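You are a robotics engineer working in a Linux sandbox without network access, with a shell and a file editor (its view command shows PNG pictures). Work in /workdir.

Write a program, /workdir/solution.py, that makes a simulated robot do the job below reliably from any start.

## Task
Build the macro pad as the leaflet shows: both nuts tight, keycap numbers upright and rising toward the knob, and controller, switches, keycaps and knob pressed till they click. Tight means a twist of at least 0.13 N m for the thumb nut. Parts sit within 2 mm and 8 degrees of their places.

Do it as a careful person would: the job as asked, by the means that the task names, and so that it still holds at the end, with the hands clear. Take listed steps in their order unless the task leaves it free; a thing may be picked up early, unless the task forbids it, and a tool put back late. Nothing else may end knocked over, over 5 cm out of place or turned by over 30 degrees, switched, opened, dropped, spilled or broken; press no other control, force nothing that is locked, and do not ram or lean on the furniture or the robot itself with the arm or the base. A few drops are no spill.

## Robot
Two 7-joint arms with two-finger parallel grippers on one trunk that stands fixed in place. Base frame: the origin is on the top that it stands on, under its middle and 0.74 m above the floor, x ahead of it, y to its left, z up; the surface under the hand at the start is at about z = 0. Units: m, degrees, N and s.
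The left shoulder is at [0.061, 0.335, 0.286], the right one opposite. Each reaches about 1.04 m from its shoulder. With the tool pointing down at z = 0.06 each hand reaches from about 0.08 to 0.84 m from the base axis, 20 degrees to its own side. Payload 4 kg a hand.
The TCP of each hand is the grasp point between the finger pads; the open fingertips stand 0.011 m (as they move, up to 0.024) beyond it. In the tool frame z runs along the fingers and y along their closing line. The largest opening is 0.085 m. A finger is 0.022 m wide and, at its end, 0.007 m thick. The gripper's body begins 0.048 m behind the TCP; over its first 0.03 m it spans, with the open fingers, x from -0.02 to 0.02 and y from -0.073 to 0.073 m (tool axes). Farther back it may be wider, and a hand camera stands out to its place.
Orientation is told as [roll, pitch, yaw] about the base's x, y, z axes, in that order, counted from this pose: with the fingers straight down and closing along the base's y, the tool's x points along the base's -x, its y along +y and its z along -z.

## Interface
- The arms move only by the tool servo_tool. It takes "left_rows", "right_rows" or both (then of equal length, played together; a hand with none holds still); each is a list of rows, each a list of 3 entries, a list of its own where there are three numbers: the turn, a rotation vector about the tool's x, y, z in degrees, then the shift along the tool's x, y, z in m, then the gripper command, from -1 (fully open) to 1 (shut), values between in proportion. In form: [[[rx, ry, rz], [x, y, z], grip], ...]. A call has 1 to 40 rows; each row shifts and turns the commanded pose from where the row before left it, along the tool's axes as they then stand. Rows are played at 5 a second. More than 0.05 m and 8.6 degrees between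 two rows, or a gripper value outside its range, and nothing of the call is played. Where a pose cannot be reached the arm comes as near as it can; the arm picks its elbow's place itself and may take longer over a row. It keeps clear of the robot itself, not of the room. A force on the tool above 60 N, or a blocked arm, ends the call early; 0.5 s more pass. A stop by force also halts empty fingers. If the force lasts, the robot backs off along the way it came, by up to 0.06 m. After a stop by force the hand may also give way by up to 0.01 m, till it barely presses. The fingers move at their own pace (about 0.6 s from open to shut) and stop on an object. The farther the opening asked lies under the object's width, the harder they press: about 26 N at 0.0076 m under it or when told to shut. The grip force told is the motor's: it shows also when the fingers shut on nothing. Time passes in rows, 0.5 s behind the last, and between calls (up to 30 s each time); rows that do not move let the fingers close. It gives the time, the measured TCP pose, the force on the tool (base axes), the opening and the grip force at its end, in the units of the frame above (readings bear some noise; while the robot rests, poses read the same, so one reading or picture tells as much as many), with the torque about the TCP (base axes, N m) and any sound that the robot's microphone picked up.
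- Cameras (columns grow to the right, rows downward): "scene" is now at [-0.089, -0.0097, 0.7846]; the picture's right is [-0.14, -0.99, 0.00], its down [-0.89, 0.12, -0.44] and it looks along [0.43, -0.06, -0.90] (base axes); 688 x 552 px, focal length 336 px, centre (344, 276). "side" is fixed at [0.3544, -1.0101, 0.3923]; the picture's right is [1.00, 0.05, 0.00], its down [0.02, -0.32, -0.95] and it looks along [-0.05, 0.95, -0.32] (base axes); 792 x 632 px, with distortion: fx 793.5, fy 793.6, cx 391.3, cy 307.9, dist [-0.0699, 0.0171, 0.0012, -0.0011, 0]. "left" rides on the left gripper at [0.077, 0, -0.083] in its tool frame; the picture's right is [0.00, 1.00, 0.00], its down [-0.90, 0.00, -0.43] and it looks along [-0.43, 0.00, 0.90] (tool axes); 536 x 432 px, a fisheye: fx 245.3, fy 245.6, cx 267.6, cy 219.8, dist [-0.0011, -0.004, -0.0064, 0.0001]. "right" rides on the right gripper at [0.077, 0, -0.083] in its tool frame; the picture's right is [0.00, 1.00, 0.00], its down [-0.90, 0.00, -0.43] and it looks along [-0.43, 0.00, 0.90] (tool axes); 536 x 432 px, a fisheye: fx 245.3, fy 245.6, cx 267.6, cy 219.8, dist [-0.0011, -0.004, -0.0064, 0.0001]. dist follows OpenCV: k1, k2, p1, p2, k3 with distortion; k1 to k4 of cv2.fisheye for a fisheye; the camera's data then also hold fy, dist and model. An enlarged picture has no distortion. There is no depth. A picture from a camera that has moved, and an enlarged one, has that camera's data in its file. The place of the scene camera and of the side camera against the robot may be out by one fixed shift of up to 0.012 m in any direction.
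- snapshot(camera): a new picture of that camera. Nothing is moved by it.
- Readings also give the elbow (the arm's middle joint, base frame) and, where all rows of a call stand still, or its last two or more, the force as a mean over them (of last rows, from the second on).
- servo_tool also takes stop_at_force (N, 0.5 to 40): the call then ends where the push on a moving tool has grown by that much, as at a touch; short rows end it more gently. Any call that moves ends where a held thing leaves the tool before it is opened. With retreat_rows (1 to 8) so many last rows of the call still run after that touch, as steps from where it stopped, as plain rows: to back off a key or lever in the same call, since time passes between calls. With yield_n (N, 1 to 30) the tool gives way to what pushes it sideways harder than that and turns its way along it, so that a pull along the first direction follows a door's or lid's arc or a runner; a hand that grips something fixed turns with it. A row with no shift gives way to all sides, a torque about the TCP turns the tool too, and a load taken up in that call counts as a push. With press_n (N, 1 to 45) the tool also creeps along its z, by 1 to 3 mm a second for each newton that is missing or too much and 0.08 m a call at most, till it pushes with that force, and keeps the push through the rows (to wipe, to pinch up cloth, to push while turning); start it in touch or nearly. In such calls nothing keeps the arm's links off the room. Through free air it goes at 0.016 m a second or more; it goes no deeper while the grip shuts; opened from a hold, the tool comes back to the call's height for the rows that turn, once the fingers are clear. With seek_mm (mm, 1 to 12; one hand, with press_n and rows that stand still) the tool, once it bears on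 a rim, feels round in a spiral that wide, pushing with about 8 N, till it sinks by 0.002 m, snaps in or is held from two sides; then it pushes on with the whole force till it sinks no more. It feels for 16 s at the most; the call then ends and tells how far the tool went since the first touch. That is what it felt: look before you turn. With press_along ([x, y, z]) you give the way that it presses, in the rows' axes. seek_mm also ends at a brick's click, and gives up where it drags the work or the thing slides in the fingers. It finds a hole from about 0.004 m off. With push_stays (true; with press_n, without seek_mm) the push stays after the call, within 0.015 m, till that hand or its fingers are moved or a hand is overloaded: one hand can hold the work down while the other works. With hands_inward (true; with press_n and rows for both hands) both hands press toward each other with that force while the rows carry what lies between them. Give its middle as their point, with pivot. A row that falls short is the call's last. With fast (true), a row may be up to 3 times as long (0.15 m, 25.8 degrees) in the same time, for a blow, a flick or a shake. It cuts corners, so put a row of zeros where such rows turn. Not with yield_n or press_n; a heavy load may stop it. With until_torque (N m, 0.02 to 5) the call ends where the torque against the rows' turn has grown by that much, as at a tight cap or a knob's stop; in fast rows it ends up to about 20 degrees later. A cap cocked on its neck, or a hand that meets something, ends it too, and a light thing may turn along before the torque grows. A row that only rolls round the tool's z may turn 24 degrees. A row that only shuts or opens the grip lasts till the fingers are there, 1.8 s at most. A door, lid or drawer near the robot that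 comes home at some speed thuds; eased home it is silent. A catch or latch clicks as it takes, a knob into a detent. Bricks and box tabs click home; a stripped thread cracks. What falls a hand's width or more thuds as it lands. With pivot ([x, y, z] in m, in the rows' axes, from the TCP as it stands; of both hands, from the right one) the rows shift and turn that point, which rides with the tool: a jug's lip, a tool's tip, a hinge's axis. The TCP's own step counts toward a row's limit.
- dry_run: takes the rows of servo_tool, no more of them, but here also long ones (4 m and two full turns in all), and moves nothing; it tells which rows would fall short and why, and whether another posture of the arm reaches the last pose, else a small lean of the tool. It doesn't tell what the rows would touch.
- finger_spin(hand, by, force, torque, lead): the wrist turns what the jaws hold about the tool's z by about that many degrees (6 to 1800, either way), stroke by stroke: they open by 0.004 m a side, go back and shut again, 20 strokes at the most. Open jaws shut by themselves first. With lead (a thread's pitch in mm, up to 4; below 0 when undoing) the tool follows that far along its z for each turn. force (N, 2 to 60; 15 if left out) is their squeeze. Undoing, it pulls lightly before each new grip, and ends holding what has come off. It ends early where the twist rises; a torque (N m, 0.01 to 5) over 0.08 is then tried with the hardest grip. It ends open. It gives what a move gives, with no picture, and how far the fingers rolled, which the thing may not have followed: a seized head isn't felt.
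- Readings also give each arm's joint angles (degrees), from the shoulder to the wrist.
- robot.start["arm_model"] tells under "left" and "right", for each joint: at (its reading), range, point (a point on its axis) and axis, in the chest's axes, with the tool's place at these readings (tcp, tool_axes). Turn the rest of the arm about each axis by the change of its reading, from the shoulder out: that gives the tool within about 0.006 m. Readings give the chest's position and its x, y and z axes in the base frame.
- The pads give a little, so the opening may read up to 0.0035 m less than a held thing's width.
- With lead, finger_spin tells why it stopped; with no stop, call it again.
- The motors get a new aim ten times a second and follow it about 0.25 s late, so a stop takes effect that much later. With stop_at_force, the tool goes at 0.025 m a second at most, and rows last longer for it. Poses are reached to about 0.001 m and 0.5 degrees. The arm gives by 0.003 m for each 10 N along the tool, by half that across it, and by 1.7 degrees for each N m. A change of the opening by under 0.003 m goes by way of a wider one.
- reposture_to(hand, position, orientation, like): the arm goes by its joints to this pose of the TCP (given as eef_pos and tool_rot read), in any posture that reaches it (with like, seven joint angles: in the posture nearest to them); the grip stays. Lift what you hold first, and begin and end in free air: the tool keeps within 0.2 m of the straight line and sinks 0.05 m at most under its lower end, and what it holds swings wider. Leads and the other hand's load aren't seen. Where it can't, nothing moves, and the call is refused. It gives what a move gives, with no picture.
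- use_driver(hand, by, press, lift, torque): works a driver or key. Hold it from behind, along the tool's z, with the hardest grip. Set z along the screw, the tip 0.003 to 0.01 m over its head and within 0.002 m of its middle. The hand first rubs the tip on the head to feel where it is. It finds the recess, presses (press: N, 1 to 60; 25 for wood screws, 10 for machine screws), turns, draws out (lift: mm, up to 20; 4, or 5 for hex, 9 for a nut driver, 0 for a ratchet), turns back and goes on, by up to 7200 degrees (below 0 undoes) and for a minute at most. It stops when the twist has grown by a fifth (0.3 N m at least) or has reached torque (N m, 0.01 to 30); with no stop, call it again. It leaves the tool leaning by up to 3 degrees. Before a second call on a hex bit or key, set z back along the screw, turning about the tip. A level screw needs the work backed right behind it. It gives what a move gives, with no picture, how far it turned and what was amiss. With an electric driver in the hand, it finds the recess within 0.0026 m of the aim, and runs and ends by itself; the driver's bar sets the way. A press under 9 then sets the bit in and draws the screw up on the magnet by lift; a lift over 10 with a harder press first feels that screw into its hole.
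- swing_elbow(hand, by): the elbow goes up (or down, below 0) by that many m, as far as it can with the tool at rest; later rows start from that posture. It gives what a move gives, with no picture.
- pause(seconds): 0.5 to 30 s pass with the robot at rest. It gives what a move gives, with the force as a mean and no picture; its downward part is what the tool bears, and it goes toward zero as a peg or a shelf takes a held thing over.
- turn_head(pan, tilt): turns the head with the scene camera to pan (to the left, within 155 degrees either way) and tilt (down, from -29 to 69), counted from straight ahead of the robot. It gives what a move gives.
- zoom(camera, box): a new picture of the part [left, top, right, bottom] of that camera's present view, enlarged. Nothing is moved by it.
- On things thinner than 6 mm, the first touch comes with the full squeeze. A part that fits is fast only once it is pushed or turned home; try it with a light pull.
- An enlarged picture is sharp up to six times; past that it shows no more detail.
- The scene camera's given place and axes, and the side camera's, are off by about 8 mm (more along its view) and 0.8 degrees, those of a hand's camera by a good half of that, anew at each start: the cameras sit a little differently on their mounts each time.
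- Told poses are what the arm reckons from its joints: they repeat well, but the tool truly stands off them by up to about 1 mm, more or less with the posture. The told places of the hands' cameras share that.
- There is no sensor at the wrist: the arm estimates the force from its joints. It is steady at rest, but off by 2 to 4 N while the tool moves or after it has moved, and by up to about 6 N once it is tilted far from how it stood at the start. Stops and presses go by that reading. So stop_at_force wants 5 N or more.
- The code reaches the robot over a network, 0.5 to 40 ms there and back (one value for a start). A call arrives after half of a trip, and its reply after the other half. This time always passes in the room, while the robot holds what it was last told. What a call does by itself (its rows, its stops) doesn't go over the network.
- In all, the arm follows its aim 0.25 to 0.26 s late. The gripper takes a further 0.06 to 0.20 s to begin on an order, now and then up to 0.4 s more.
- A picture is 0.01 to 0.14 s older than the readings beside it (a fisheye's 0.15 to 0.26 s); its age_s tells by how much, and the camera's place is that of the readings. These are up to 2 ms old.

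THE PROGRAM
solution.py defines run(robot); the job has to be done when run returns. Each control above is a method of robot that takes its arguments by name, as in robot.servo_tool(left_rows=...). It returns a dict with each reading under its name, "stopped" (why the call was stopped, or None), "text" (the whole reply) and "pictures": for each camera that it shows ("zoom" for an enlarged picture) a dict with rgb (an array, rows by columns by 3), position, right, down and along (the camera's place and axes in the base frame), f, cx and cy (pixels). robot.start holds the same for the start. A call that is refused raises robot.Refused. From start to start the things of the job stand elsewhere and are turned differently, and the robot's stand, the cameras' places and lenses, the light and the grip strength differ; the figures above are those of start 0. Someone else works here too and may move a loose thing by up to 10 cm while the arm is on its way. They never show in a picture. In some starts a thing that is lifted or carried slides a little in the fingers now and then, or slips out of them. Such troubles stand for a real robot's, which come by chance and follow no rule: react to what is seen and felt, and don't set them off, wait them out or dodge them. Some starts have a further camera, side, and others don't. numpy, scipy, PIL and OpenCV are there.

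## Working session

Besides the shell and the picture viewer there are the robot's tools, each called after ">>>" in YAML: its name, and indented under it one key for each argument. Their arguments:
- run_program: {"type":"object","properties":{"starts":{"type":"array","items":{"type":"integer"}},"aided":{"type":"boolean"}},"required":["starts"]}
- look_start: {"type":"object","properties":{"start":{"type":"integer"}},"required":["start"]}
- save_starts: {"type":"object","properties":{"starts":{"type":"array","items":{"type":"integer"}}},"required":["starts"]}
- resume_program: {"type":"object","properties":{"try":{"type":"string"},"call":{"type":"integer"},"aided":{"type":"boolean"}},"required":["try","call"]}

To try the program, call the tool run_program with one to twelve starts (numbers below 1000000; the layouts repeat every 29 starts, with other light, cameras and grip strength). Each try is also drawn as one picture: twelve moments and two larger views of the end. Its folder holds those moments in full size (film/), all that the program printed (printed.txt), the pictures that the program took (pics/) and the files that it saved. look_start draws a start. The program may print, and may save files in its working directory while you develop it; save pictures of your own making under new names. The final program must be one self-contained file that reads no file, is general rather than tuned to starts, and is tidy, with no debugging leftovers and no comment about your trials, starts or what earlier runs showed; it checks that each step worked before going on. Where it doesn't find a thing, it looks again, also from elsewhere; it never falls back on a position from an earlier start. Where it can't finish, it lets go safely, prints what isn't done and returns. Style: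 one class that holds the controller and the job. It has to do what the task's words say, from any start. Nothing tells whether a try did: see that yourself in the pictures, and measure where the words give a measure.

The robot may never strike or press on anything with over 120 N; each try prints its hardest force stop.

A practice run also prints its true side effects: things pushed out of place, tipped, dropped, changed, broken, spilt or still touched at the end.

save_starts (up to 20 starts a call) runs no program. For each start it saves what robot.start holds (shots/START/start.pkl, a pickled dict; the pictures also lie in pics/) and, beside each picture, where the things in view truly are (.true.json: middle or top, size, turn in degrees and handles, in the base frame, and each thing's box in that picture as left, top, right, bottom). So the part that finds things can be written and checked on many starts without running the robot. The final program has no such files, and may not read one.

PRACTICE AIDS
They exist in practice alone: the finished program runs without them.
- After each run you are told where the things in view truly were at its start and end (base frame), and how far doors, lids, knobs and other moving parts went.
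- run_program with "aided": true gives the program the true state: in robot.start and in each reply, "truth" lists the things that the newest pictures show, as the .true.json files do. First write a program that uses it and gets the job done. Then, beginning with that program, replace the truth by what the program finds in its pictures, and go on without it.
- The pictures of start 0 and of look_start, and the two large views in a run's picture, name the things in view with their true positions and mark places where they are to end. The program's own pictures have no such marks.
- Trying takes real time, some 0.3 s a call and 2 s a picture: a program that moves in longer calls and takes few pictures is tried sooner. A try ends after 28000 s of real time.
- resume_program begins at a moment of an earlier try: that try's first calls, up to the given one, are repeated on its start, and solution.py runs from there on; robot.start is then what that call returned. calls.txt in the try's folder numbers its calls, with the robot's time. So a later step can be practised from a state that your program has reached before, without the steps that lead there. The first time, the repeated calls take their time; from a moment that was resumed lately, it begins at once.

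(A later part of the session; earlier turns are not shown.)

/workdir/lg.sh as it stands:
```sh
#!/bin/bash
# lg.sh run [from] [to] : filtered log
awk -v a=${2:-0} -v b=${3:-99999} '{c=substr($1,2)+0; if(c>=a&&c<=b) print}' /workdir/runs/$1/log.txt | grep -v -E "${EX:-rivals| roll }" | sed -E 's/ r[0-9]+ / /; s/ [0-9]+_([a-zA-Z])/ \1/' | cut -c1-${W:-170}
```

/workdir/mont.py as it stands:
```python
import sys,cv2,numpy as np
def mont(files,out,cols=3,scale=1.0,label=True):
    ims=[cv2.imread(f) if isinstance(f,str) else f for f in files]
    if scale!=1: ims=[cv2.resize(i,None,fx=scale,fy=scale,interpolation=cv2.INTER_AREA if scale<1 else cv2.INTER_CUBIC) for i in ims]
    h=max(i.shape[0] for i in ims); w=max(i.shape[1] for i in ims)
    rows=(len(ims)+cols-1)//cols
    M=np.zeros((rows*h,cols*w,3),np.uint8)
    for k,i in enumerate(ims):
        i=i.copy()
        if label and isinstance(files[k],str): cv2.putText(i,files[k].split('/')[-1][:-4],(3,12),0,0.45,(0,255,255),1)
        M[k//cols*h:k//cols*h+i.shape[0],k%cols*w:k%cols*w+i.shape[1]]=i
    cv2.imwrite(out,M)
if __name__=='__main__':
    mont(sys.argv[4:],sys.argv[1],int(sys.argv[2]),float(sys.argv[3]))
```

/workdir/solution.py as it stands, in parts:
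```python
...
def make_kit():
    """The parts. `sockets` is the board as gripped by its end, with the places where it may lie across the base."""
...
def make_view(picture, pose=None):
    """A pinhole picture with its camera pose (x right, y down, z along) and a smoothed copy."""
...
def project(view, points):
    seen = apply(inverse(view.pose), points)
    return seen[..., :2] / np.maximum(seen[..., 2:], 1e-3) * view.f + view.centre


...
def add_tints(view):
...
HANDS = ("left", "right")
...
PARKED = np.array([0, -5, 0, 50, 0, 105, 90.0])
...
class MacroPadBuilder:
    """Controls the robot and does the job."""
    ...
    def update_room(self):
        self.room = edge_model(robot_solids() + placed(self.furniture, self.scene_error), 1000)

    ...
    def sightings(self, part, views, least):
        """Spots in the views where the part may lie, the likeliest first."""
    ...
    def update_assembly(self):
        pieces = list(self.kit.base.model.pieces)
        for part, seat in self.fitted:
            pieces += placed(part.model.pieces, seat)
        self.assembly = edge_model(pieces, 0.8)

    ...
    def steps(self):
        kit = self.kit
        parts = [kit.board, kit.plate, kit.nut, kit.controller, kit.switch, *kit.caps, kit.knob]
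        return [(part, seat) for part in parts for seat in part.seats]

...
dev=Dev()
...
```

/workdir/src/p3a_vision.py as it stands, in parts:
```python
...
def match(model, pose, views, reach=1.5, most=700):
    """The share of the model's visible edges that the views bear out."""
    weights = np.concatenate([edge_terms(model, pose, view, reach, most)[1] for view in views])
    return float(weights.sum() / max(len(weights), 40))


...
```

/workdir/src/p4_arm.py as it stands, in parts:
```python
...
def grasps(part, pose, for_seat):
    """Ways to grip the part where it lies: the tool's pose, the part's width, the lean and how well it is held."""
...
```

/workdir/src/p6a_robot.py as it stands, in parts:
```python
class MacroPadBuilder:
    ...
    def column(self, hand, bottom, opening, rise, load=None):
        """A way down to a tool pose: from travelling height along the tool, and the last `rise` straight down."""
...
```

```bash
cd /workdir && for s in 3 12 19 6; do echo "--- $s"; ./lg.sh 028_start$s | cut -c1-150 | tail -14; done
```

```text
--- 3
c1165 t1460 keycapF4 0.512 0.836 0.675 [272.0 -132.0 34.1] yaw 95.3 tilt 178.8
c1165 t1460 grasp left (90 -84.736 15 0) 2.000 0.563 7.180 7.446 0.043 [61 32 0 108 -13 26 35]
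c1169 t1469 close 0.525 [269.8 -136.6 34.4] yaw 95.8 tilt 178.8
c1171 t1471 down stopped in row 4 (left [-0.80 -0.02 9.54] (-1.400 0.200 0.700)
c1177 t1476 keycapF4 0.536 0.793 0.648 [270.0 -133.3 34.6] yaw 5.9 tilt 179.4
c1177 t1476 grasp left (90 -174.089 30 0) 8.000 0.041 8.638 8.856 0.041 [48 53 0 71 -25 77 136]
c1181 t1485 close 0.533 [269.4 -131.9 36.5] yaw 5.9 tilt 179.4
c1186 t1490 down None [0.28 0.28 0.44] (0.400 -0.300 1.800)
c1187 t1491 shut 0.000 33.100 (1.000 0.900 -0.800)
c1194 t1497 keycapF4 0.543 0.727 0.617 [267.3 -131.3 34.9] yaw 5.8 tilt 179.2
c1194 t1497 grasp left (90 -174.178 45 0) 0.000 0.101 8.381 8.447 0.036 [43 62 0 59 -32 92 140]
c1198 t1503 close 0.518 [272.2 -131.4 37.0] yaw 5.8 tilt 179.2
c1200 t1506 down None [0.06 0.04 -0.13] (1.600 -0.100 2.000)
c1201 t1507 shut 0.000 33.900 (1.700 0.200 1.200)
--- 12
c587 t732 off [-0.25 -0.01 1.03] 0.948 0.031
c587 t732 ===== 7 switch
c587 t732 refused [74 34 -2 102 1 44 15] [88 38 -0 87 0 55 32]
c588 t734 refused [79 36 -3 94 2 49 23] [88 38 -0 87 0 55 32]
c588 t734 refused [79 36 -3 94 2 49 23] [88 38 -0 87 0 55 32]
c588 t734 refused [79 36 -3 94 2 49 23] [88 38 -0 87 0 55 32]
c588 t734 no path [79 36 -3 94 2 49 23] [88 38 -0 87 0 55 32]
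c592 t738 switch 0.776 0.722 0.793 [61.8 224.0 8.9] yaw -1.5 tilt 31.6
c592 t738 grasp right (0 88.544 22 0) 2.000 0.393 1.628 2.617 0.010 [58 41 -48 112 69 33 -63]
c592 t738 via [55 34 -37 109 46 32 -9]
c597 t750 close 0.075 [69.0 220.4 10.9] yaw 0.5 tilt 31.5
c599 t753 via [79 35 -14 92 22 54 -113]
c604 t760 switch 0.131 0.520 0.392 [86.3 243.0 29.9] yaw -88.6 tilt 110.1
c605 t760 switch 0.855 0.709 0.575 [110.5 294.7 8.8] yaw 1.1 tilt 31.3
--- 19
c391 t481 pad 0.677 [-0.44 0.11 0.28] [307.3 7.7 -0.3] yaw -87.8 tilt 0.1
c391 t481 seated 0.727 [-0.6 -0.4 0.3] yaw 12.0 tilt 0.5
c391 t481 stroke 78.750 0.255 0.096 16.600 (0.000 1.100 0.600) -87.842
c394 t484 pad 0.698 [0.23 0.59 0.04] [307.6 8.3 -0.2] yaw -88.1 tilt 0.1
c394 t484 seated 0.715 [-0.6 -0.2 0.2] yaw 11.0 tilt 0.6
c394 t484 stroke 56.250 0.196 0.966 17.800 (0.700 0.100 1.500) -88.140
c399 t488 pad 0.762 [-0.00 0.03 0.38] [307.6 8.3 0.2] yaw -88.0 tilt 0.2
c399 t488 seated 0.811 [-0.5 -0.3 -0.1] yaw 11.0 tilt 0.3
c399 t488 off [-0.47 -0.33 -0.12] 0.276 0
c399 t488 ===== 4 controller
c404 t498 controller 0.172 -0.012 0.585 [278.5 -181.8 10.2] yaw -27.8 tilt 98.4
c418 t509 controller 0.194 -0.017 0.583 [277.5 -181.1 10.7] yaw -129.8 tilt 101.6
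c425 t530 via [70 45 -1 55 -13 80 101]
c430 t534 controller 0.796 0.709 0.678 [144.0 377.6 0.8] yaw -17.2 tilt 3.8
--- 6
c720 t926 switch 0.879 0.714 0.718 [332.3 374.0 21.9] yaw 59.4 tilt 0.2
c720 t926 grasp left (90 239.368 0 0) 0.000 0.800 0.189 0.915 0.038 [-41 22 -40 134 27 32 100]
c724 t932 close 0.729 [332.2 373.7 20.8] yaw 59.4 tilt 0.8
c726 t935 down None [-0.04 -0.27 0.27] (-1.500 0.800 3.800)
c727 t936 shut 0.013 34.000 (-1.300 3.500 3.600)
c731 t939 held 0.754 [-0.54 -0.21 0.63] [-0.01 -0.35 0.12] 0.013
c731 t939 seating 0.181 0.002 0.043 [50 24 0 121 -1 34 42] 178.846
c731 t939 via [20 19 -21 127 18 23 45]
c735 t945 held 0.728 [0.29 -0.33 0.34] [0.42 0.35 0.00] 0.013
c737 t947 TEXT servo_tool (heard: thud)
c745 t954 pad 0.713 [0.39 1.25 -0.54] [282.6 82.4 -0.0] yaw -91.0 tilt 0.4
c745 t954 seated 0.471 [-0.2 0.1 4.8] yaw 0.4 tilt 0.6
c745 t954 off [-0.22 0.14 4.78] 0.629 0.396
c750 t959 press 24 1.422 (-3.900 6.500 21.900)
```

```bash
cd /workdir && for s in 0 1 2 3 5 6 8 10 12 13 16 19; do echo $s $(tail -1 runs/028_start$s/log.txt | cut -c1-22); done; grep -h STOP runs/028_start*/log.txt | cut -c1-110; ls runs/028_start8/dbg | grep jpg | head -8; python3 mont.py /tmp/m.jpg 3 0.85 runs/028_start8/dbg/027_close.jpg runs/028_start8/dbg/035_board.jpg runs/028_start8/dbg/039_close.jpg runs/028_start16/dbg/030_close.jpg runs/028_start16/dbg/041_board.jpg runs/028_start0/dbg/046_board.jpg
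```

```text
0 c228 t265 r333 228_hel
1 c1172 t1416 r1874 ====
2 c958 t1220 r1732 =====
3 c1201 t1507 r2093 shut
5 c785 t999 r1480 via [5
6 c750 t959 r1347 press
8 c111 t116 r145 111_clo
10 c730 t993 r1339 via [1
12 c605 t760 r1155 605_sw
13 c1272 t1606 r2118 1272
16 c41 t74 r80 041_board
19 c430 t534 r867 430_con
c519 t678 r1030 STOP reposture_to stopped (left hand): the held thing left the tool; the commanded pose is now
c446 t564 r945 STOP servo_tool stopped in row 1 (right hand): the held thing left the tool; the commanded pose
c37 t65 r70 STOP servo_tool stopped in row 3 (right hand): the held thing left the tool; the commanded pose is
c255 t300 r503 STOP servo_tool stopped in row 2 (right hand): the held thing left the tool; the commanded pose
c32 t42 r49 STOP servo_tool stopped in row 3 (right hand): the held thing left the tool; the commanded pose is
004_pads_left.jpg
008_pads_right.jpg
020_base.jpg
023_board.jpg
027_close.jpg
035_board.jpg
039_close.jpg
044_board.jpg
```

View /tmp/m.jpg

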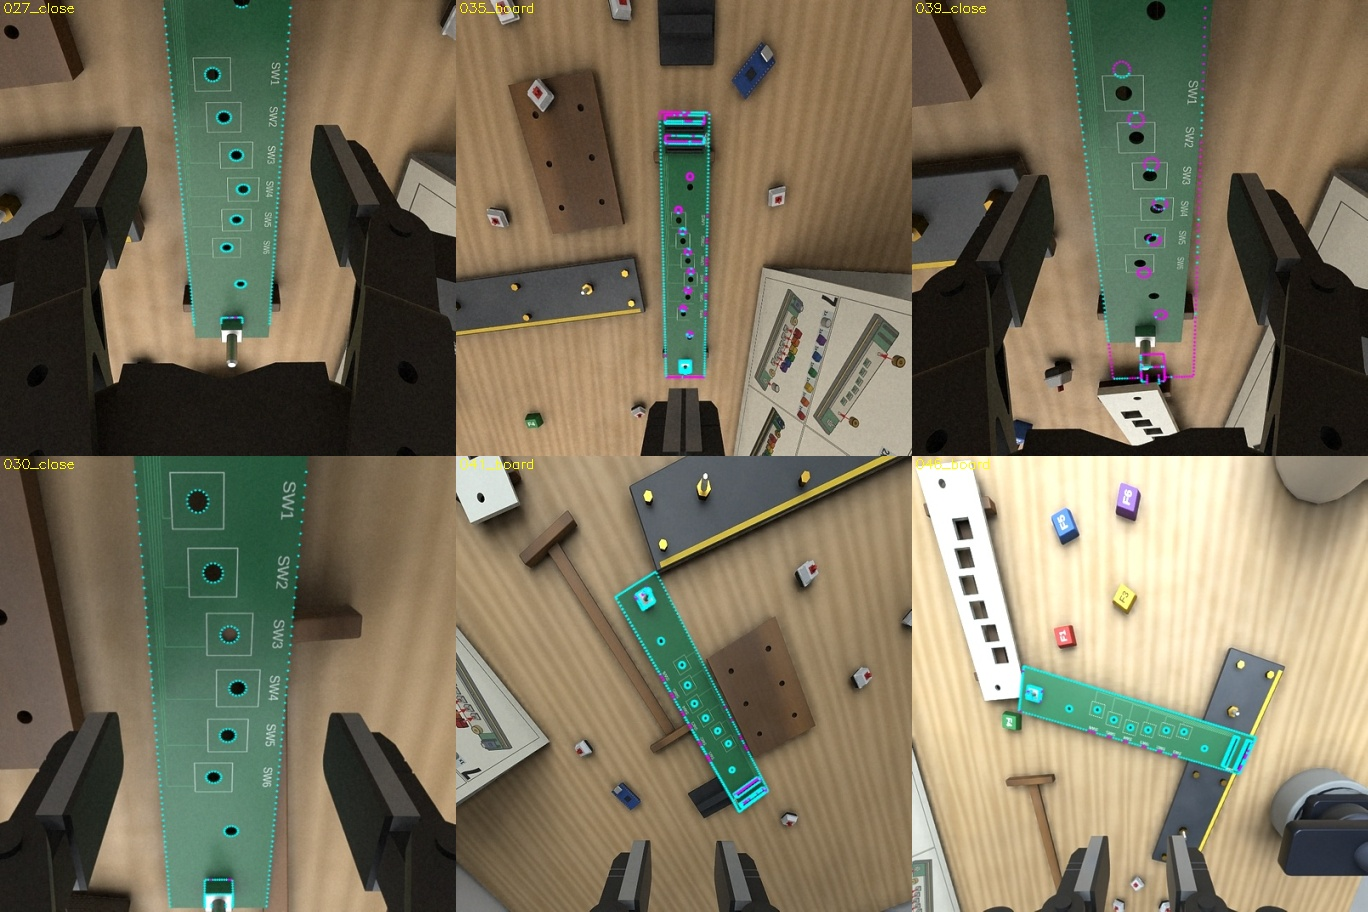

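```bash
cd /workdir && echo "--- 5"; ./lg.sh 028_start5 | awk '/=====/{n++} n>=9' | cut -c1-130 | head -48; echo "--- 10"; ./lg.sh 028_start10 | awk '/=====/{n++} n>=6' | cut -c1-130 | head -36
```

```text
--- 5
c597 t720 ===== 8 switch
c602 t729 switch 0.807 0.614 0.645 [473.6 311.0 8.1] yaw -43.6 tilt 31.5
c602 t729 grasp right (0 46.420 31 0) 2.000 0.782 0.233 1.174 0.019 [61 50 -0 78 19 23 -30]
c607 t744 close 0.675 [474.4 310.3 8.5] yaw -43.5 tilt 31.0
c609 t747 down None [-0.07 0.42 0.20] (0.900 0.100 0.300)
c610 t748 shut 0.016 24.100 (0.500 0.300 -0.300)
c615 t751 held 0.706 [-0.22 -0.60 -0.62] [-5.14 -0.49 -1.05] 0.016
c617 t753 via [45 33 -1 77 3 43 -38]
c628 t767 switch 0.638 0.394 0.538 [383.8 50.8 7.8] yaw -1.3 tilt 109.7
c628 t767 grasp right (0 88.655 45 0) 6.000 0.727 1.135 1.593 0.013 [18 37 -0 128 86 -42 -21]
c628 t767 via [36 20 -1 108 36 15 -44]
c633 t777 close 0.623 [385.6 49.4 8.6] yaw -1.6 tilt 109.4
c638 t782 down stopped in row 5 (right [0.61 0.06 3.77] (1.100 -0.600 0.400)
c640 t784 via [24 20 -4 117 57 -6 -12]
c645 t791 switch 0.740 0.423 0.457 [383.6 48.9 8.0] yaw -0.9 tilt 109.2
c645 t791 grasp right (0 89.067 30 0) 4.000 0.634 1.529 1.795 0.019 [31 32 -0 120 -66 28 118]
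c649 t801 close 0.581 [384.8 49.2 7.0] yaw -1.0 tilt 109.6
c651 t804 down stopped in row 6 (right [-0.18 0.50 5.21] (0.600 0.500 1.300)
c657 t811 switch 0.640 0.375 0.493 [386.7 49.0 7.9] yaw -1.4 tilt 109.7
c657 t811 grasp right (0 88.554 15 0) 6.000 0.759 1.980 2.120 0.021 [41 33 -0 107 -21 32 64]
c661 t819 close 0.605 [384.6 49.1 8.5] yaw -1.5 tilt 108.8
c663 t822 down stopped in row 5 (right [0.57 0.06 3.74] (0.000 -0.300 0.500)
c669 t827 switch 0.711 0.375 0.459 [384.3 48.4 8.6] yaw -0.8 tilt 109.0
c669 t827 grasp right (0 -90.845 -25 0) 8.000 0.755 1.952 2.231 0.020 [35 32 -0 115 -50 27 -82]
c673 t837 close 0.745 [386.7 50.7 9.5] yaw -1.3 tilt 109.5
c678 t843 down stopped in row 5 (right [-0.03 0.16 2.67] (0.800 0.000 1.200)
c684 t849 switch 0.642 0.394 0.527 [383.9 50.9 8.2] yaw -1.3 tilt 109.6
c684 t849 grasp right (0 -91.328 0 0) 0.000 0.791 1.806 1.983 0.020 [50 38 -0 92 -0 49 -141]
c688 t858 close 0.743 [386.3 51.1 7.7] yaw -1.4 tilt 110.0
c690 t861 down stopped in row 5 (right [0.31 0.30 3.50] (0.700 0.800 0.500)
c695 t865 switch 0.731 0.508 0.605 [386.1 51.4 9.6] yaw -1.5 tilt 110.2
c695 t865 grasp right (0 -91.509 30 0) 6.000 0.777 2.263 2.338 0.020 [60 61 -0 52 14 94 -154]
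c699 t871 close 0.665 [386.2 50.3 10.7] yaw -1.4 tilt 109.8
c704 t876 down None [-0.50 0.10 1.14] (0.500 0.900 3.500)
c705 t877 shut 0.016 23.900 (1.600 1.600 2.600)
c710 t881 held 0.616 [-0.07 -1.58 -0.15] [0.01 -0.08 1.36] 0.016
c710 t881 via [58 42 -19 69 17 64 -124] [14 43 -13 126 85 -48 -26]
c718 t903 via [43 18 -0 103 35 -2 -4]
c723 t911 switch 0.785 0.443 0.560 [398.0 64.3 12.1] yaw 178.2 tilt 75.2
c723 t911 grasp right (0 88.211 15 0) 6.000 0.759 0.537 0.639 0.025 [42 35 -0 103 -20 33 62]
c727 t918 close 0.823 [399.4 64.7 13.6] yaw 178.5 tilt 75.4
c729 t921 down None [-0.01 -0.54 0.03] (0.200 0.800 -1.000)
c730 t922 shut 0.016 23.700 (1.100 1.100 0.100)
c735 t925 held 0.695 [-0.16 0.24 0.64] [-1.17 0.47 -1.60] 0.016
c735 t925 via [36 20 2 109 36 -23 17]
c742 t940 via [43 18 -0 103 36 -2 -4]
c747 t948 switch 0.683 0.465 0.581 [398.3 63.2 14.7] yaw 179.6 tilt 31.5
c747 t948 grasp right (0 269.624 32 0) 2.000 0.778 0.516 1.002 0.025 [60 66 -0 42 15 100 -152]
--- 10
c492 t631 ===== 5 switch
c497 t649 switch 0.181 0.603 0.895 [289.1 -572.3 29.7] yaw -63.3 tilt 28.6
c498 t649 switch 0.376 0.120 0.561 [215.0 -482.8 20.8] yaw 64.7 tilt 33.6
c503 t661 switch 0.685 0.708 0.816 [126.9 -9.2 8.5] yaw 90.3 tilt 30.1
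c503 t661 grasp left (0 180.291 30 0) 2.000 0.780 0.357 0.494 0.020 [53 36 0 110 -28 57 147]
c507 t667 close 0.664 [127.3 -9.2 9.2] yaw 90.4 tilt 30.7
c512 t672 down None [0.57 0.41 0.06] (-0.400 0.000 1.100)
c513 t673 shut 0.013 27.600 (0.000 -0.500 0.800)
c518 t677 held 0.674 [-0.31 0.33 0.37] [0.69 -1.67 0.41] 0.013
c518 t677 seating 0.060 0.002 0.040 [80 34 0 101 -0 46 126] 178.491
c518 t677 via [53 30 -3 111 -27 50 143]
c519 t678 TEXT reposture_to (heard: thud)
c519 t678 STOP reposture_to stopped (left hand): the held thing left the tool; the commanded pose is now the measured one (([0.16 
c525 t684 switch 0.703 0.614 0.665 [163.9 -48.7 10.1] yaw -169.5 tilt 109.2
c525 t684 grasp left (0 -259.524 0 0) 2.000 0.790 0.710 1.334 0.022 [95 31 29 114 -22 41 -153]
c529 t701 close 0.743 [164.1 -48.9 8.8] yaw -169.3 tilt 109.8
c531 t704 down None [-0.01 0.02 0.01] (0.900 0.700 -0.200)
c532 t705 shut 0.016 27.800 (0.600 0.700 -0.100)
c536 t708 held 0.658 [-0.20 1.03 -0.74] [0.97 0.44 -0.64] 0.016
c536 t708 via [39 32 1 104 -35 56 25]
c543 t733 via [14 30 -14 103 -26 53 125]
c548 t738 switch 0.642 0.639 0.634 [309.7 -67.7 7.8] yaw -29.1 tilt 109.7
c548 t738 grasp left (0 -119.084 0 0) 0.000 0.791 0.666 0.741 0.020 [58 35 0 99 0 46 61]
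c552 t744 close 0.685 [309.3 -68.2 8.8] yaw -29.6 tilt 110.2
c554 t747 down None [-0.09 0.09 -0.66] (1.600 1.400 0.200)
c555 t748 shut 0.016 27.400 (1.400 1.000 0.100)
c559 t751 held 0.525 [-0.08 0.18 -0.07] [-0.49 0.39 -0.82] 0.016
c559 t751 via [21 35 -14 96 -24 58 123]
c566 t766 via [14 30 -14 103 -26 53 125]
c571 t772 switch 0.642 0.622 0.637 [309.1 -69.4 7.8] yaw -30.3 tilt 109.9
c571 t772 grasp left (0 -120.325 0 0) 0.000 0.791 0.671 0.745 0.020 [58 36 0 98 0 46 62]
c575 t778 close 0.666 [308.7 -69.8 8.6] yaw -30.6 tilt 110.1
c577 t780 down None [0.60 0.39 -0.21] (-0.300 0.500 0.000)
c578 t781 shut 0.016 27.300 (-0.200 0.600 0.200)
c582 t784 held 0.600 [-0.07 -0.15 -0.86] [-1.95 0.81 0.33] 0.016
c582 t784 via [21 35 -14 96 -24 58 123]
```

```bash
cd /workdir && echo "--- 13"; ./lg.sh 028_start13 | awk '/=====/{n++} n>=18' | cut -c1-130 | head -40; echo '--- 6'; ./lg.sh 028_start6 | awk '/=====/{n++} n>=9' | cut -c1-130 | head -26; sed -n 735,746p runs/028_start6/calls.txt | cut -c1-200
```

```text
--- 13
c975 t1234 ===== 17 knob
c979 t1238 knob 0.331 0.719 0.470 [538.0 366.5 10.3] yaw 85.9 tilt 82.4
c980 t1238 knob 0.282 0.648 0.261 [534.3 340.9 20.3] yaw 85.4 tilt 82.3
c981 t1238 knob 0.350 0.555 0.284 [529.8 313.5 34.6] yaw 85.7 tilt 82.1
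c986 t1254 knob 0.400 0.628 0.514 [504.2 -28.6 37.8] yaw -0.3 tilt 172.7
c987 t1254 knob 0.446 0.609 0.434 [522.3 3.9 16.4] yaw -4.0 tilt 177.0
c987 t1254 grasp right (82.500 3.535 45 0) 4.000 0.053 8.613 9.470 0.005 [61 38 -0 123 -78 -38 26]
c991 t1268 close 0.228 [526.5 10.1 16.6] yaw -4.0 tilt 176.3
c997 t1276 knob 0.331 0.629 0.372 [538.1 40.9 33.0] yaw -104.1 tilt 87.5
c998 t1276 knob 0.348 0.730 0.413 [540.5 80.0 20.2] yaw -99.3 tilt 89.0
c999 t1276 knob 0.293 0.714 0.423 [535.8 100.7 22.2] yaw -0.8 tilt 1.0
c1006 t1285 knob 0.205 0.768 0.367 [515.8 147.5 20.0] yaw 84.1 tilt 74.8
c1010 t1290 knob 0.450 0.550 0.261 [264.4 -49.7 18.8] yaw 0.0 tilt 87.3
c1010 t1290 grasp right (7.500 -89.641 0 0) 2.000 0.934 2.820 6.170 0.031 [53 23 -0 123 -0 33 -143]
c1014 t1302 close 0.241 [260.8 -52.3 16.6] yaw -0.3 tilt 87.8
c1019 t1306 knob 0.261 0.795 0.613 [253.9 -7.8 32.0] yaw 0.3 tilt 88.5
c1020 t1306 knob 0.267 0.879 0.645 [232.9 -10.6 10.9] yaw -96.6 tilt 89.8
c1021 t1306 knob 0.287 0.602 0.505 [225.8 -58.0 10.1] yaw -156.8 tilt 90.5
c1025 t1311 knob 0.444 0.570 0.533 [408.4 27.0 22.1] yaw 4.7 tilt 5.4
c1025 t1311 grasp right (112.500 27.073 5 0) 2.000 0.687 0.948 1.214 0.043 [47 35 -0 99 3 41 -22]
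c1029 t1320 close 0.107 [404.3 31.3 24.1] yaw 4.4 tilt 5.4
c1056 t1343 knob 0.203 0.745 0.643 [255.8 141.7 39.7] yaw -0.7 tilt 178.4
c1057 t1343 knob 0.224 0.469 0.733 [242.6 181.6 16.6] yaw -1.4 tilt 175.7
c1058 t1343 knob 0.261 0.767 0.584 [257.1 85.4 16.6] yaw 5.6 tilt 176.0
c1062 t1348 knob 0.333 0.783 0.620 [244.1 -9.4 35.0] yaw 84.9 tilt 88.8
c1063 t1348 knob 0.445 0.726 0.556 [245.9 9.1 31.3] yaw 89.5 tilt 83.1
c1063 t1348 grasp right (172.500 -181.442 45 0) 8.000 0.048 5.171 5.286 0.035 [35 54 -0 78 -25 86 154]
c1067 t1356 close 0.381 [249.7 3.2 33.2] yaw 91.2 tilt 85.9
c1069 t1359 down None [-0.17 -0.53 -0.32] (1.000 -2.300 1.400)
c1070 t1360 shut 0.000 25.100 (0.900 -2.200 1.200)
c1077 t1367 knob 0.198 0.818 0.600 [252.8 -2.4 25.3] yaw -2.1 tilt 177.5
c1078 t1367 knob 0.253 0.741 0.663 [257.8 58.4 20.3] yaw 179.3 tilt 91.1
c1079 t1367 knob 0.283 0.898 0.567 [236.4 108.7 10.6] yaw -133.3 tilt 92.3
c1084 t1380 knob 0.220 0.510 0.506 [163.9 574.6 38.0] yaw 0.3 tilt 179.5
c1085 t1380 knob 0.016 0.604 0.498 [273.1 571.3 32.2] yaw 152.6 tilt 89.9
c1090 t1391 knob 0.194 0.452 0.389 [510.6 -26.2 30.7] yaw 66.0 tilt 89.3
c1091 t1391 knob 0.316 0.656 0.529 [527.9 70.3 1.2] yaw -4.0 tilt 0.5
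c1096 t1400 knob 0.247 0.774 0.477 [560.7 363.0 20.5] yaw -112.8 tilt 91.5
c1097 t1400 knob 0.357 0.768 0.384 [559.9 354.9 10.7] yaw -116.7 tilt 92.8
c1098 t1400 knob 0.095 0.790 0.584 [605.3 474.0 10.0] yaw 119.4 tilt 89.9
--- 6
c648 t814 ===== 8 switch
c653 t823 switch 0.718 0.554 0.633 [221.0 163.5 8.5] yaw 126.6 tilt 30.3
c653 t823 grasp right (0 216.612 30 0) 2.000 0.782 0.252 0.820 0.020 [63 66 -0 41 -13 100 155]
c657 t831 close 0.682 [221.5 162.6 8.0] yaw 126.4 tilt 30.2
c661 t836 down None [-0.30 -0.48 -0.12] (2.100 0.700 0.200)
c662 t837 shut 0.015 33.600 (1.500 0.400 0.300)
c667 t840 held 0.726 [0.92 -1.01 -0.25] [1.13 2.22 -0.19] 0.015
c667 t840 seating 0.602 0.004 0.041 [59 34 -0 103 -3 42 -148] 177.233
c670 t857 held 0.698 [-0.18 0.30 -0.20] [2.93 0.33 1.29] 0.015
c681 t870 switch 0.684 0.629 0.716 [384.7 22.6 8.1] yaw -149.0 tilt 30.1
c681 t870 grasp right (0 -58.970 30 0) 2.000 0.780 0.300 0.425 0.019 [66 49 -0 79 25 72 -138]
c685 t876 close 0.732 [385.1 22.5 8.4] yaw -149.2 tilt 30.1
c687 t879 down None [0.08 -0.05 -0.10] (-0.100 -0.400 1.100)
c688 t880 shut 0.015 33.600 (-0.200 -0.900 -0.700)
c693 t884 held 0.707 [0.43 -0.16 -0.07] [0.54 1.53 1.26] 0.015
c693 t884 seating 0.058 0.004 0.041 [59 34 -0 102 -2 43 -148] 178.110
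c693 t884 via [70 43 4 81 22 65 -138]
c697 t888 held 0.684 [-0.42 -0.66 0.18] [1.98 -0.20 1.18] 0.015
c701 t891 held 0.756 [0.22 0.40 -0.11] [-0.07 0.81 -0.18] 0.015
c701 t891 pad 0.725 [-0.90 -2.01 0.29] [281.9 80.7 0.6] yaw -91.0 tilt 0.1
c704 t894 set in None [0.06 0.20 3.68] (0.900 0.800 0.400)
c706 t895 held 0.637 [-0.04 -0.24 -0.27] [-0.07 -0.09 0.02] 0.015
c706 t895 off [-0.04 0.29 4.14] 0.265 0.036
c711 t904 TEXT servo_tool (heard: snap)
c711 t904 press 24 -1.429 (-0.900 -0.800 11.000)
c715 t907 pad 0.687 [0.31 0.39 -0.13] [282.2 81.1 0.5] yaw -91.0 tilt 0.1
735 945.4 s zoom
736 946.2 s servo_tool
737 947.3 s servo_tool
738 948.3 s pause
739 948.3 s zoom
740 949.3 s servo_tool
741 950.2 s servo_tool
742 951.3 s servo_tool
743 952.5 s servo_tool
744 953.5 s pause
745 953.5 s zoom
746 954.8 s servo_tool
```

```bash
cd /workdir && python3 mont.py /tmp/m.jpg 4 0.62 runs/028_start5/dbg/{615_held,628_switch,633_close,688_close,723_switch,747_switch}.jpg runs/028_start10/dbg/{525_switch,536_held,548_switch,559_held}.jpg runs/028_start3/dbg/1165_keycapF4.jpg runs/028_start13/dbg/1025_knob.jpg; sed -n 537,544p runs/028_start10/calls.txt; ls runs/028_start13/ | head -40
```

```text
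537 718.0 s reposture_to
538 724.8 s reposture_to
539 726.8 s servo_tool
540 729.0 s servo_tool
541 730.4 s servo_tool
542 731.2 s servo_tool
543 732.9 s servo_tool
544 734.8 s reposture_to
calls.txt
dbg
film
film.png
log.txt
pics
printed.txt
solution.py
state_105.pkl
state_20.pkl
state_253.pkl
state_387.pkl
state_427.pkl
state_487.pkl
state_526.pkl
state_572.pkl
state_62.pkl
state_626.pkl
state_667.pkl
state_741.pkl
state_778.pkl
state_818.pkl
state_858.pkl
state_897.pkl
state_934.pkl
state_975.pkl
```

View /tmp/m.jpg

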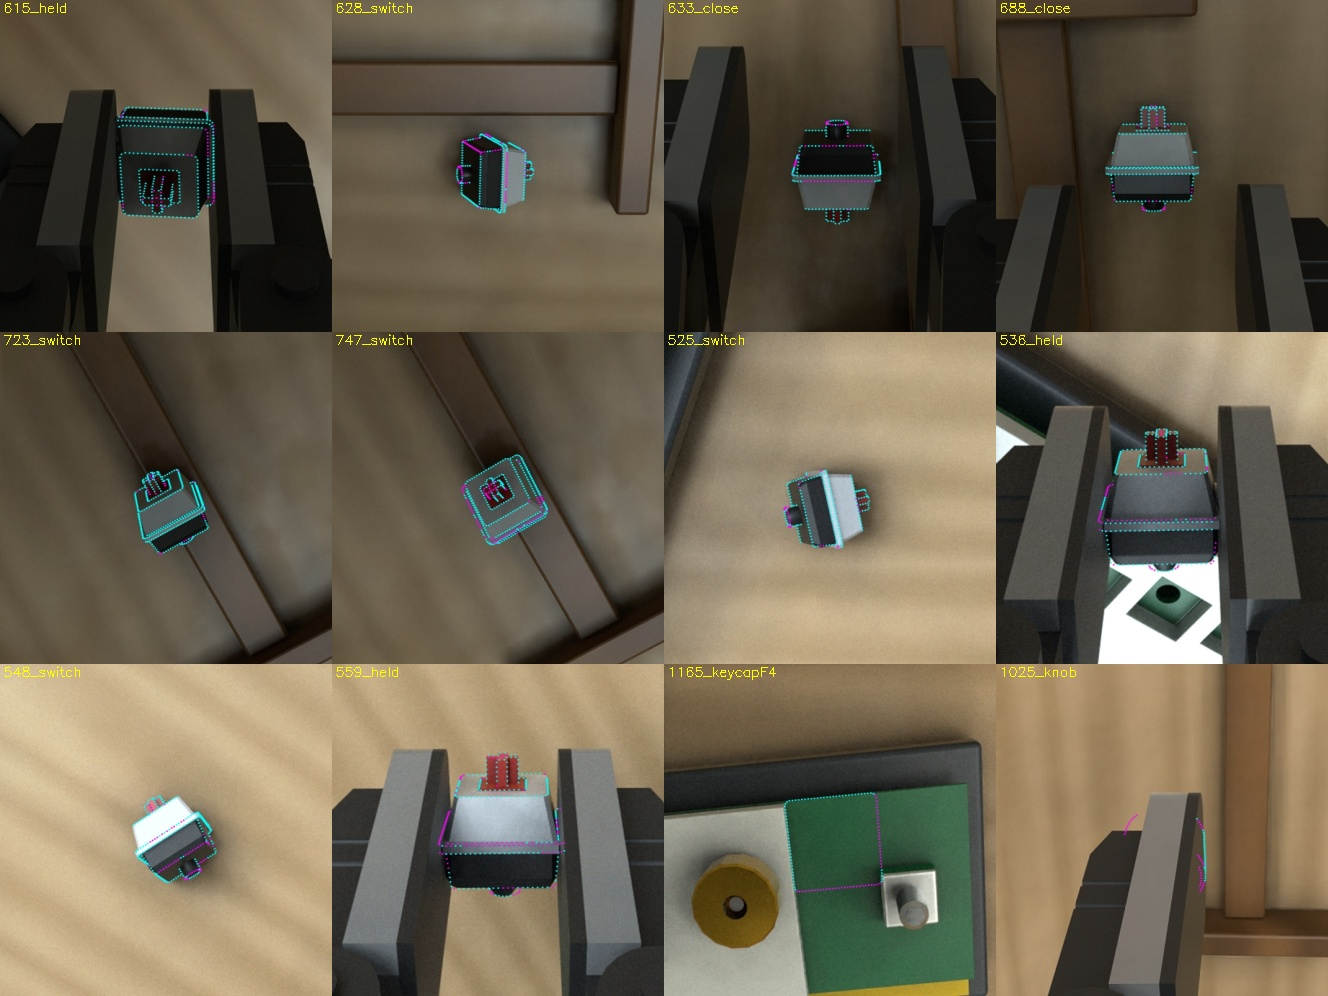

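```bash
cd /workdir && cat > dev/off.py <<'E'
# offline builder from a state pkl
import sys,pickle,glob,time
sys.path.insert(0,'/workdir')
exec(open('/workdir/solution.py').read())
exec(open('/workdir/dev/lib.py').read()) if 0 else None
np.set_printoptions(precision=3,suppress=True,linewidth=170)
dev.note=lambda *a: None
def ob(path):
    d=pickle.load(open(path,'rb'))
    b=MacroPadBuilder.__new__(MacroPadBuilder); b.kit=make_kit(); vars(b).update(d)
    parts={p.name:p for p,_ in b.steps()}
    b.fitted=[(parts[n],seat) for n,seat in d['fitted']]
    b.surveys=[add_tints(make_view(dict(rgb=v.rgb,f=v.f,cx=v.centre[0]+.5,cy=v.centre[1]+.5),v.pose)) for v in d['surveys']]
    b.reading={}
    for h in HANDS: b.reading.update({f'{h}_width':0.03,f'{h}_joint angles':PARKED})
    b.update_room(); b.update_assembly(); return b
def dbg(path):
    d=pickle.load(open(path,'rb')); rgb=cv2.imdecode(d['png'],1)
    v=add_tints(make_view(dict(rgb=rgb,f=d['f'],cx=d['centre'][0]+.5,cy=d['centre'][1]+.5),d['pose'])); v.poses=d['poses']; v.d=d
    return v
E
cat > /tmp/t.py <<'E'
exec(open('/workdir/dev/off.py').read())
from mont import mont
b=ob('runs/028_start13/state_975.pkl')
S=b.sightings(b.kit.knob,b.surveys[1:7],0.2)
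for s in S[:14]: print(s.place,round(s.score,2))
ims=[]
for v in b.surveys[1:7]:
    im=v.rgb[:,:,::-1].copy()
    for i,s in enumerate(S[:14]):
        p=project(v,s.place).astype(int); cv2.circle(im,tuple(p),18,(0,0,255),1); cv2.putText(im,str(i),tuple(p+15),0,0.6,(0,0,255),2)
    ims.append(im)
mont([ims[i] for i in (5,4,3,2,1,0)],'/tmp/m.jpg',3,0.72)
E
python3 /tmp/t.py
```

```text
[0.487 0.338 0.01 ] 0.72
[ 0.409 -0.071  0.01 ] 0.55
[0.415 0.089 0.01 ] 0.54
[ 0.378 -0.07   0.01 ] 0.53
[ 0.519 -0.035  0.01 ] 0.52
[0.384 0.091 0.01 ] 0.51
[0.412 0.013 0.01 ] 0.5
[ 0.411 -0.017  0.01 ] 0.49
[0.412 0.032 0.01 ] 0.48
[0.55  0.367 0.01 ] 0.47
[0.381 0.046 0.01 ] 0.44
[0.431 0.421 0.01 ] 0.44
[0.381 0.026 0.01 ] 0.43
[ 0.379 -0.025  0.01 ] 0.42
```

View /tmp/m.jpg

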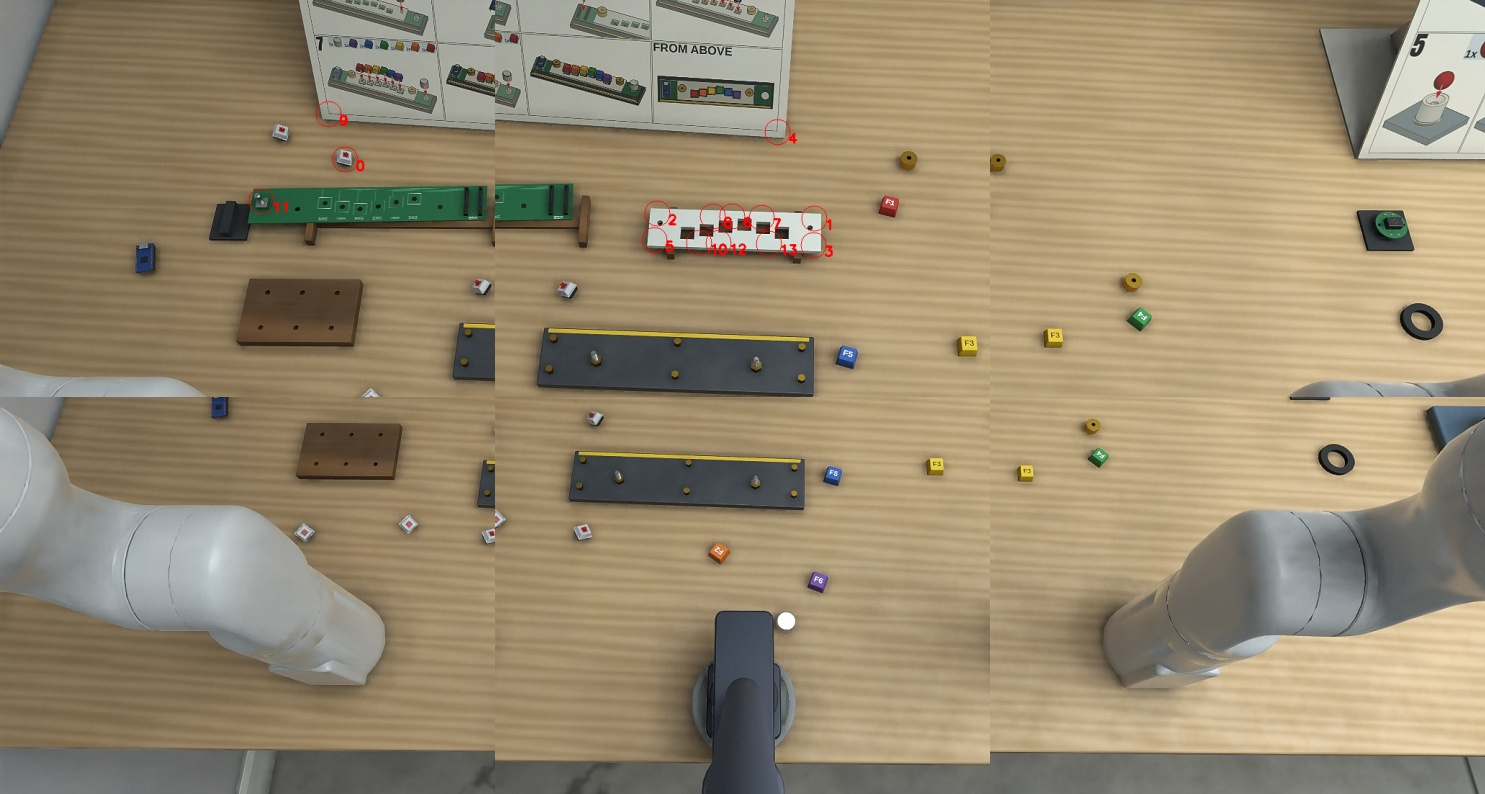

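```bash
cd /workdir && cat > dev/stats.py <<'E'
import sys,glob,re,collections,numpy as np
T=collections.defaultdict(list); F=collections.defaultdict(list); H=collections.defaultdict(list)
for f in sorted(sum((glob.glob(f'/workdir/runs/{r}_start*/log.txt') for r in sys.argv[1:]),[])):
    last=None; cur=None
    for l in open(f):
        w=l.split()
        if w[3]=='=====': cur=re.sub(r'keycap.*','cap',' '.join(w[5:]))
        m=re.match(r'\d+_(\w+)',w[3])
        if m and m[1] not in('close','held','pad','seated','pads_left','pads_right'):
            if last: F[last[0]].append(last[1:])
            last=(re.sub(r'keycap.*','cap',m[1]),float(w[4]),float(w[5]),float(w[6]),f.split('/')[-2][4:]+':'+w[0])
        elif m: H[m[1],cur].append(float(w[4]))
        if w[3]=='shut' and last and float(w[4])>0.005: T[last[0]].append(last[1:]); last=None
for k in T:
    a=np.array([t[:3] for t in T[k]]); print(k,len(a),'edges',np.sort(a[:,0])[:5],'col',np.sort(a[:,1])[:4],'spot',np.sort(a[:,2])[:4])
    print('   other',[(t[0],t[1],t[3]) for t in sorted(F[k],reverse=True)[:9]])
for k in sorted(H,key=str): print(k,len(H[k]),np.sort(H[k])[:6],np.median(H[k]).round(2))
E
python3 dev/stats.py 028; cat > /tmp/t.py <<'E'
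exec(open('/workdir/dev/off.py').read())
for run,st,f,name in (('028_start0',20,'046_board','board'),('028_start16',21,'041_board','board'),('028_start19',399,'430_controller','controller')):
    b=ob(f'runs/{run}/state_{st}.pkl'); v=dbg(f'runs/{run}/dbg/{f}.pkl'); part=getattr(b.kit,name)
    found=Record(pose=v.poses[0],view=v,edges=0.8,hand='left')
    print(run,'walls',[ (s.corners.min(0)[:2],s.corners.max(0)[:2]) for s in b.furniture])
    for p,fs in ((part,True),(b.kit.sockets,False)) if name=='board' else ((part,True),(part,False)):
        G=list(grasps(p,found.pose,fs)); print(len(G),'grasps',sorted({round(g.hold,2) for g in G})[-3:],[sum(b.column(h,g.tool,g.width+0.01,0.025) is not None for g in G) for h in HANDS])
E
python3 /tmp/t.py
```

```text
board 24 edges [0.787 0.795 0.824 0.828 0.829] col [0.366 0.435 0.491 0.579] spot [0.362 0.446 0.551 0.567]
   other [(0.618, 0.603, 'start8:c71'), (0.614, 0.6, 'start8:c89'), (0.613, 0.602, 'start8:c98'), (0.612, 0.604, 'start8:c35'), (0.594, 0.585, 'start8:c44'), (0.565, 0.583, 'start8:c62'), (0.555, 0.584, 'start8:c80'), (0.552, 0.589, 'start8:c53')]
plate 10 edges [0.95  0.961 0.966 0.968 0.968] col [0.505 0.6   0.603 0.611] spot [0.597 0.672 0.682 0.688]
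   other []
nut 24 edges [0.634 0.654 0.698 0.745 0.755] col [0.36  0.45  0.507 0.522] spot [0.455 0.633 0.687 0.708]
   other [(0.51, 0.68, 'start6:c269'), (0.414, 0.759, 'start13:c109'), (0.402, 0.557, 'start6:c279'), (0.349, 0.585, 'start3:c284')]
controller 8 edges [0.782 0.789 0.793 0.794 0.799] col [0.522 0.563 0.648 0.657] spot [0.451 0.51  0.619 0.62 ]
   other [(0.822, 0.659, 'start2:c392'), (0.263, 0.001, 'start10:c454'), (0.244, 0.023, 'start12:c461'), (0.201, -0.021, 'start2:c387'), (0.194, -0.017, 'start19:c418'), (0.172, -0.012, 'start19:c404')]
switch 61 edges [0.595 0.612 0.627 0.629 0.635] col [0.399 0.441 0.441 0.443] spot [0.262 0.51  0.55  0.56 ]
   other [(0.864, 0.712, 'start1:c800'), (0.833, 0.657, 'start1:c812'), (0.819, 0.686, 'start3:c605'), (0.776, 0.722, 'start12:c592'), (0.74, 0.423, 'start5:c645'), (0.711, 0.375, 'start5:c669'), (0.642, 0.394, 'start5:c684'), (0.64, 0.375, 'start5:c657'), (0.638, 0.394, 'start5:c628')]
cap 21 edges [0.708 0.715 0.741 0.742 0.751] col [0.307 0.385 0.451 0.463] spot [0.408 0.475 0.536 0.546]
   other [(0.867, 0.568, 'start3:c909'), (0.821, 0.488, 'start1:c904'), (0.54, 0.663, 'start3:c1133'), (0.539, 0.795, 'start3:c1057'), (0.536, 0.793, 'start3:c1177'), (0.536, 0.625, 'start3:c1103'), (0.532, 0.804, 'start3:c1071'), (0.529, 0.767, 'start3:c1152'), (0.526, 0.667, 'start3:c1086')]
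knob 2 edges [0.685 0.735] col [0.756 0.787] spot [0.872 0.917]
   other [(0.711, 0.558, 'start13:c1164'), (0.635, 0.556, 'start13:c1182'), (0.524, 0.508, 'start13:c1173'), (0.45, 0.55, 'start13:c1010'), (0.446, 0.609, 'start13:c987'), (0.445, 0.726, 'start13:c1063'), (0.444, 0.57, 'start13:c1025'), (0.438, 0.767, 'start13:c1118'), (0.418, 0.751, 'start13:c1153')]
('close', 'board') 33 [0.331 0.335 0.356 0.377 0.38  0.389] 0.84
('close', 'cap') 32 [0.066 0.386 0.458 0.467 0.513 0.518] 0.69
('close', 'controller') 9 [0.018 0.845 0.851 0.852 0.855 0.864] 0.86
('close', 'knob') 12 [0.011 0.064 0.067 0.107 0.228 0.241] 0.25
('close', 'nut') 25 [0.266 0.681 0.696 0.722 0.736 0.741] 0.82
('close', 'plate') 10 [0.966 0.971 0.974 0.975 0.976 0.979] 0.98
('close', 'switch') 70 [0.068 0.075 0.535 0.581 0.605 0.623] 0.7
('held', 'board') 58 [0.686 0.729 0.733 0.747 0.75  0.754] 0.8
('held', 'cap') 84 [0.706 0.721 0.747 0.754 0.755 0.761] 0.86
('held', 'controller') 32 [0.715 0.724 0.741 0.743 0.743 0.755] 0.78
('held', 'knob') 8 [0.772 0.788 0.794 0.811 0.815 0.821] 0.81
('held', 'nut') 81 [0.643 0.646 0.656 0.699 0.701 0.725] 0.78
('held', 'plate') 49 [0.861 0.872 0.879 0.88  0.883 0.888] 0.94
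('held', 'switch') 171 [0.505 0.525 0.564 0.579 0.58  0.582] 0.72
('pad', 'board') 18 [0.801 0.827 0.848 0.851 0.861 0.864] 0.88
('pad', 'cap') 49 [0.549 0.568 0.573 0.586 0.587 0.605] 0.66
('pad', 'controller') 16 [0.614 0.62  0.638 0.649 0.653 0.659] 0.66
('pad', 'knob') 4 [0.585 0.626 0.657 0.661] 0.64
('pad', 'nut') 432 [0.555 0.559 0.565 0.567 0.568 0.57 ] 0.74
('pad', 'plate') 19 [0.714 0.734 0.737 0.758 0.759 0.766] 0.77
('pad', 'switch') 77 [0.544 0.627 0.642 0.648 0.653 0.655] 0.71
('pads_left', None) 12 [0.816 0.854 0.856 0.856 0.857 0.863] 0.86
('pads_right', None) 12 [0.829 0.83  0.835 0.84  0.844 0.855] 0.86
('seated', 'board') 9 [0.774 0.787 0.811 0.82  0.825 0.83 ] 0.82
('seated', 'cap') 28 [0.743 0.753 0.756 0.767 0.776 0.783] 0.8
('seated', 'controller') 8 [0.733 0.743 0.848 0.851 0.857 0.88 ] 0.85
('seated', 'knob') 2 [0.774 0.817] 0.8
('seated', 'nut') 412 [0.67  0.688 0.689 0.691 0.692 0.693] 0.81
('seated', 'plate') 9 [0.918 0.929 0.931 0.934 0.934 0.937] 0.93
('seated', 'switch') 40 [0.459 0.471 0.514 0.517 0.521 0.53 ] 0.58
028_start0 walls [(array([-1.  ,  0.57]), array([2.  , 1.57])), (array([ 0.692, -2.   ]), array([1.712, 2.   ])), (array([ 0.468, -0.846]), array([ 0.712, -0.754])), (array([ 0.487, -0.245]), array([0.681, 0.187]))]
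18 grasps [np.float64(0.71)] [18, 18]
4 grasps [np.float64(0.46), np.float64(0.47)] [3, 3]
028_start16 walls [(array([-1.   ,  0.738]), array([2.   , 1.738])), (array([ 0.708, -2.   ]), array([1.728, 2.   ])), (array([ 0.476, -0.846]), array([ 0.728, -0.578])), (array([ 0.514, -0.132]), array([0.704, 0.299]))]
0 grasps [] [0, 0]
2 grasps [np.float64(0.49)] [0, 0]
028_start19 walls [(array([-1.  ,  0.61]), array([2.  , 1.61])), (array([ 0.712, -2.   ]), array([1.732, 2.   ])), (array([ 0.492, -0.846]), array([ 0.732, -0.69 ])), (array([ 0.488, -0.216]), array([0.707, 0.225]))]
118 grasps [np.float64(0.44), np.float64(0.48), np.float64(0.49)] [0, 0]
116 grasps [np.float64(0.71), np.float64(0.72), np.float64(0.75)] [0, 0]
```

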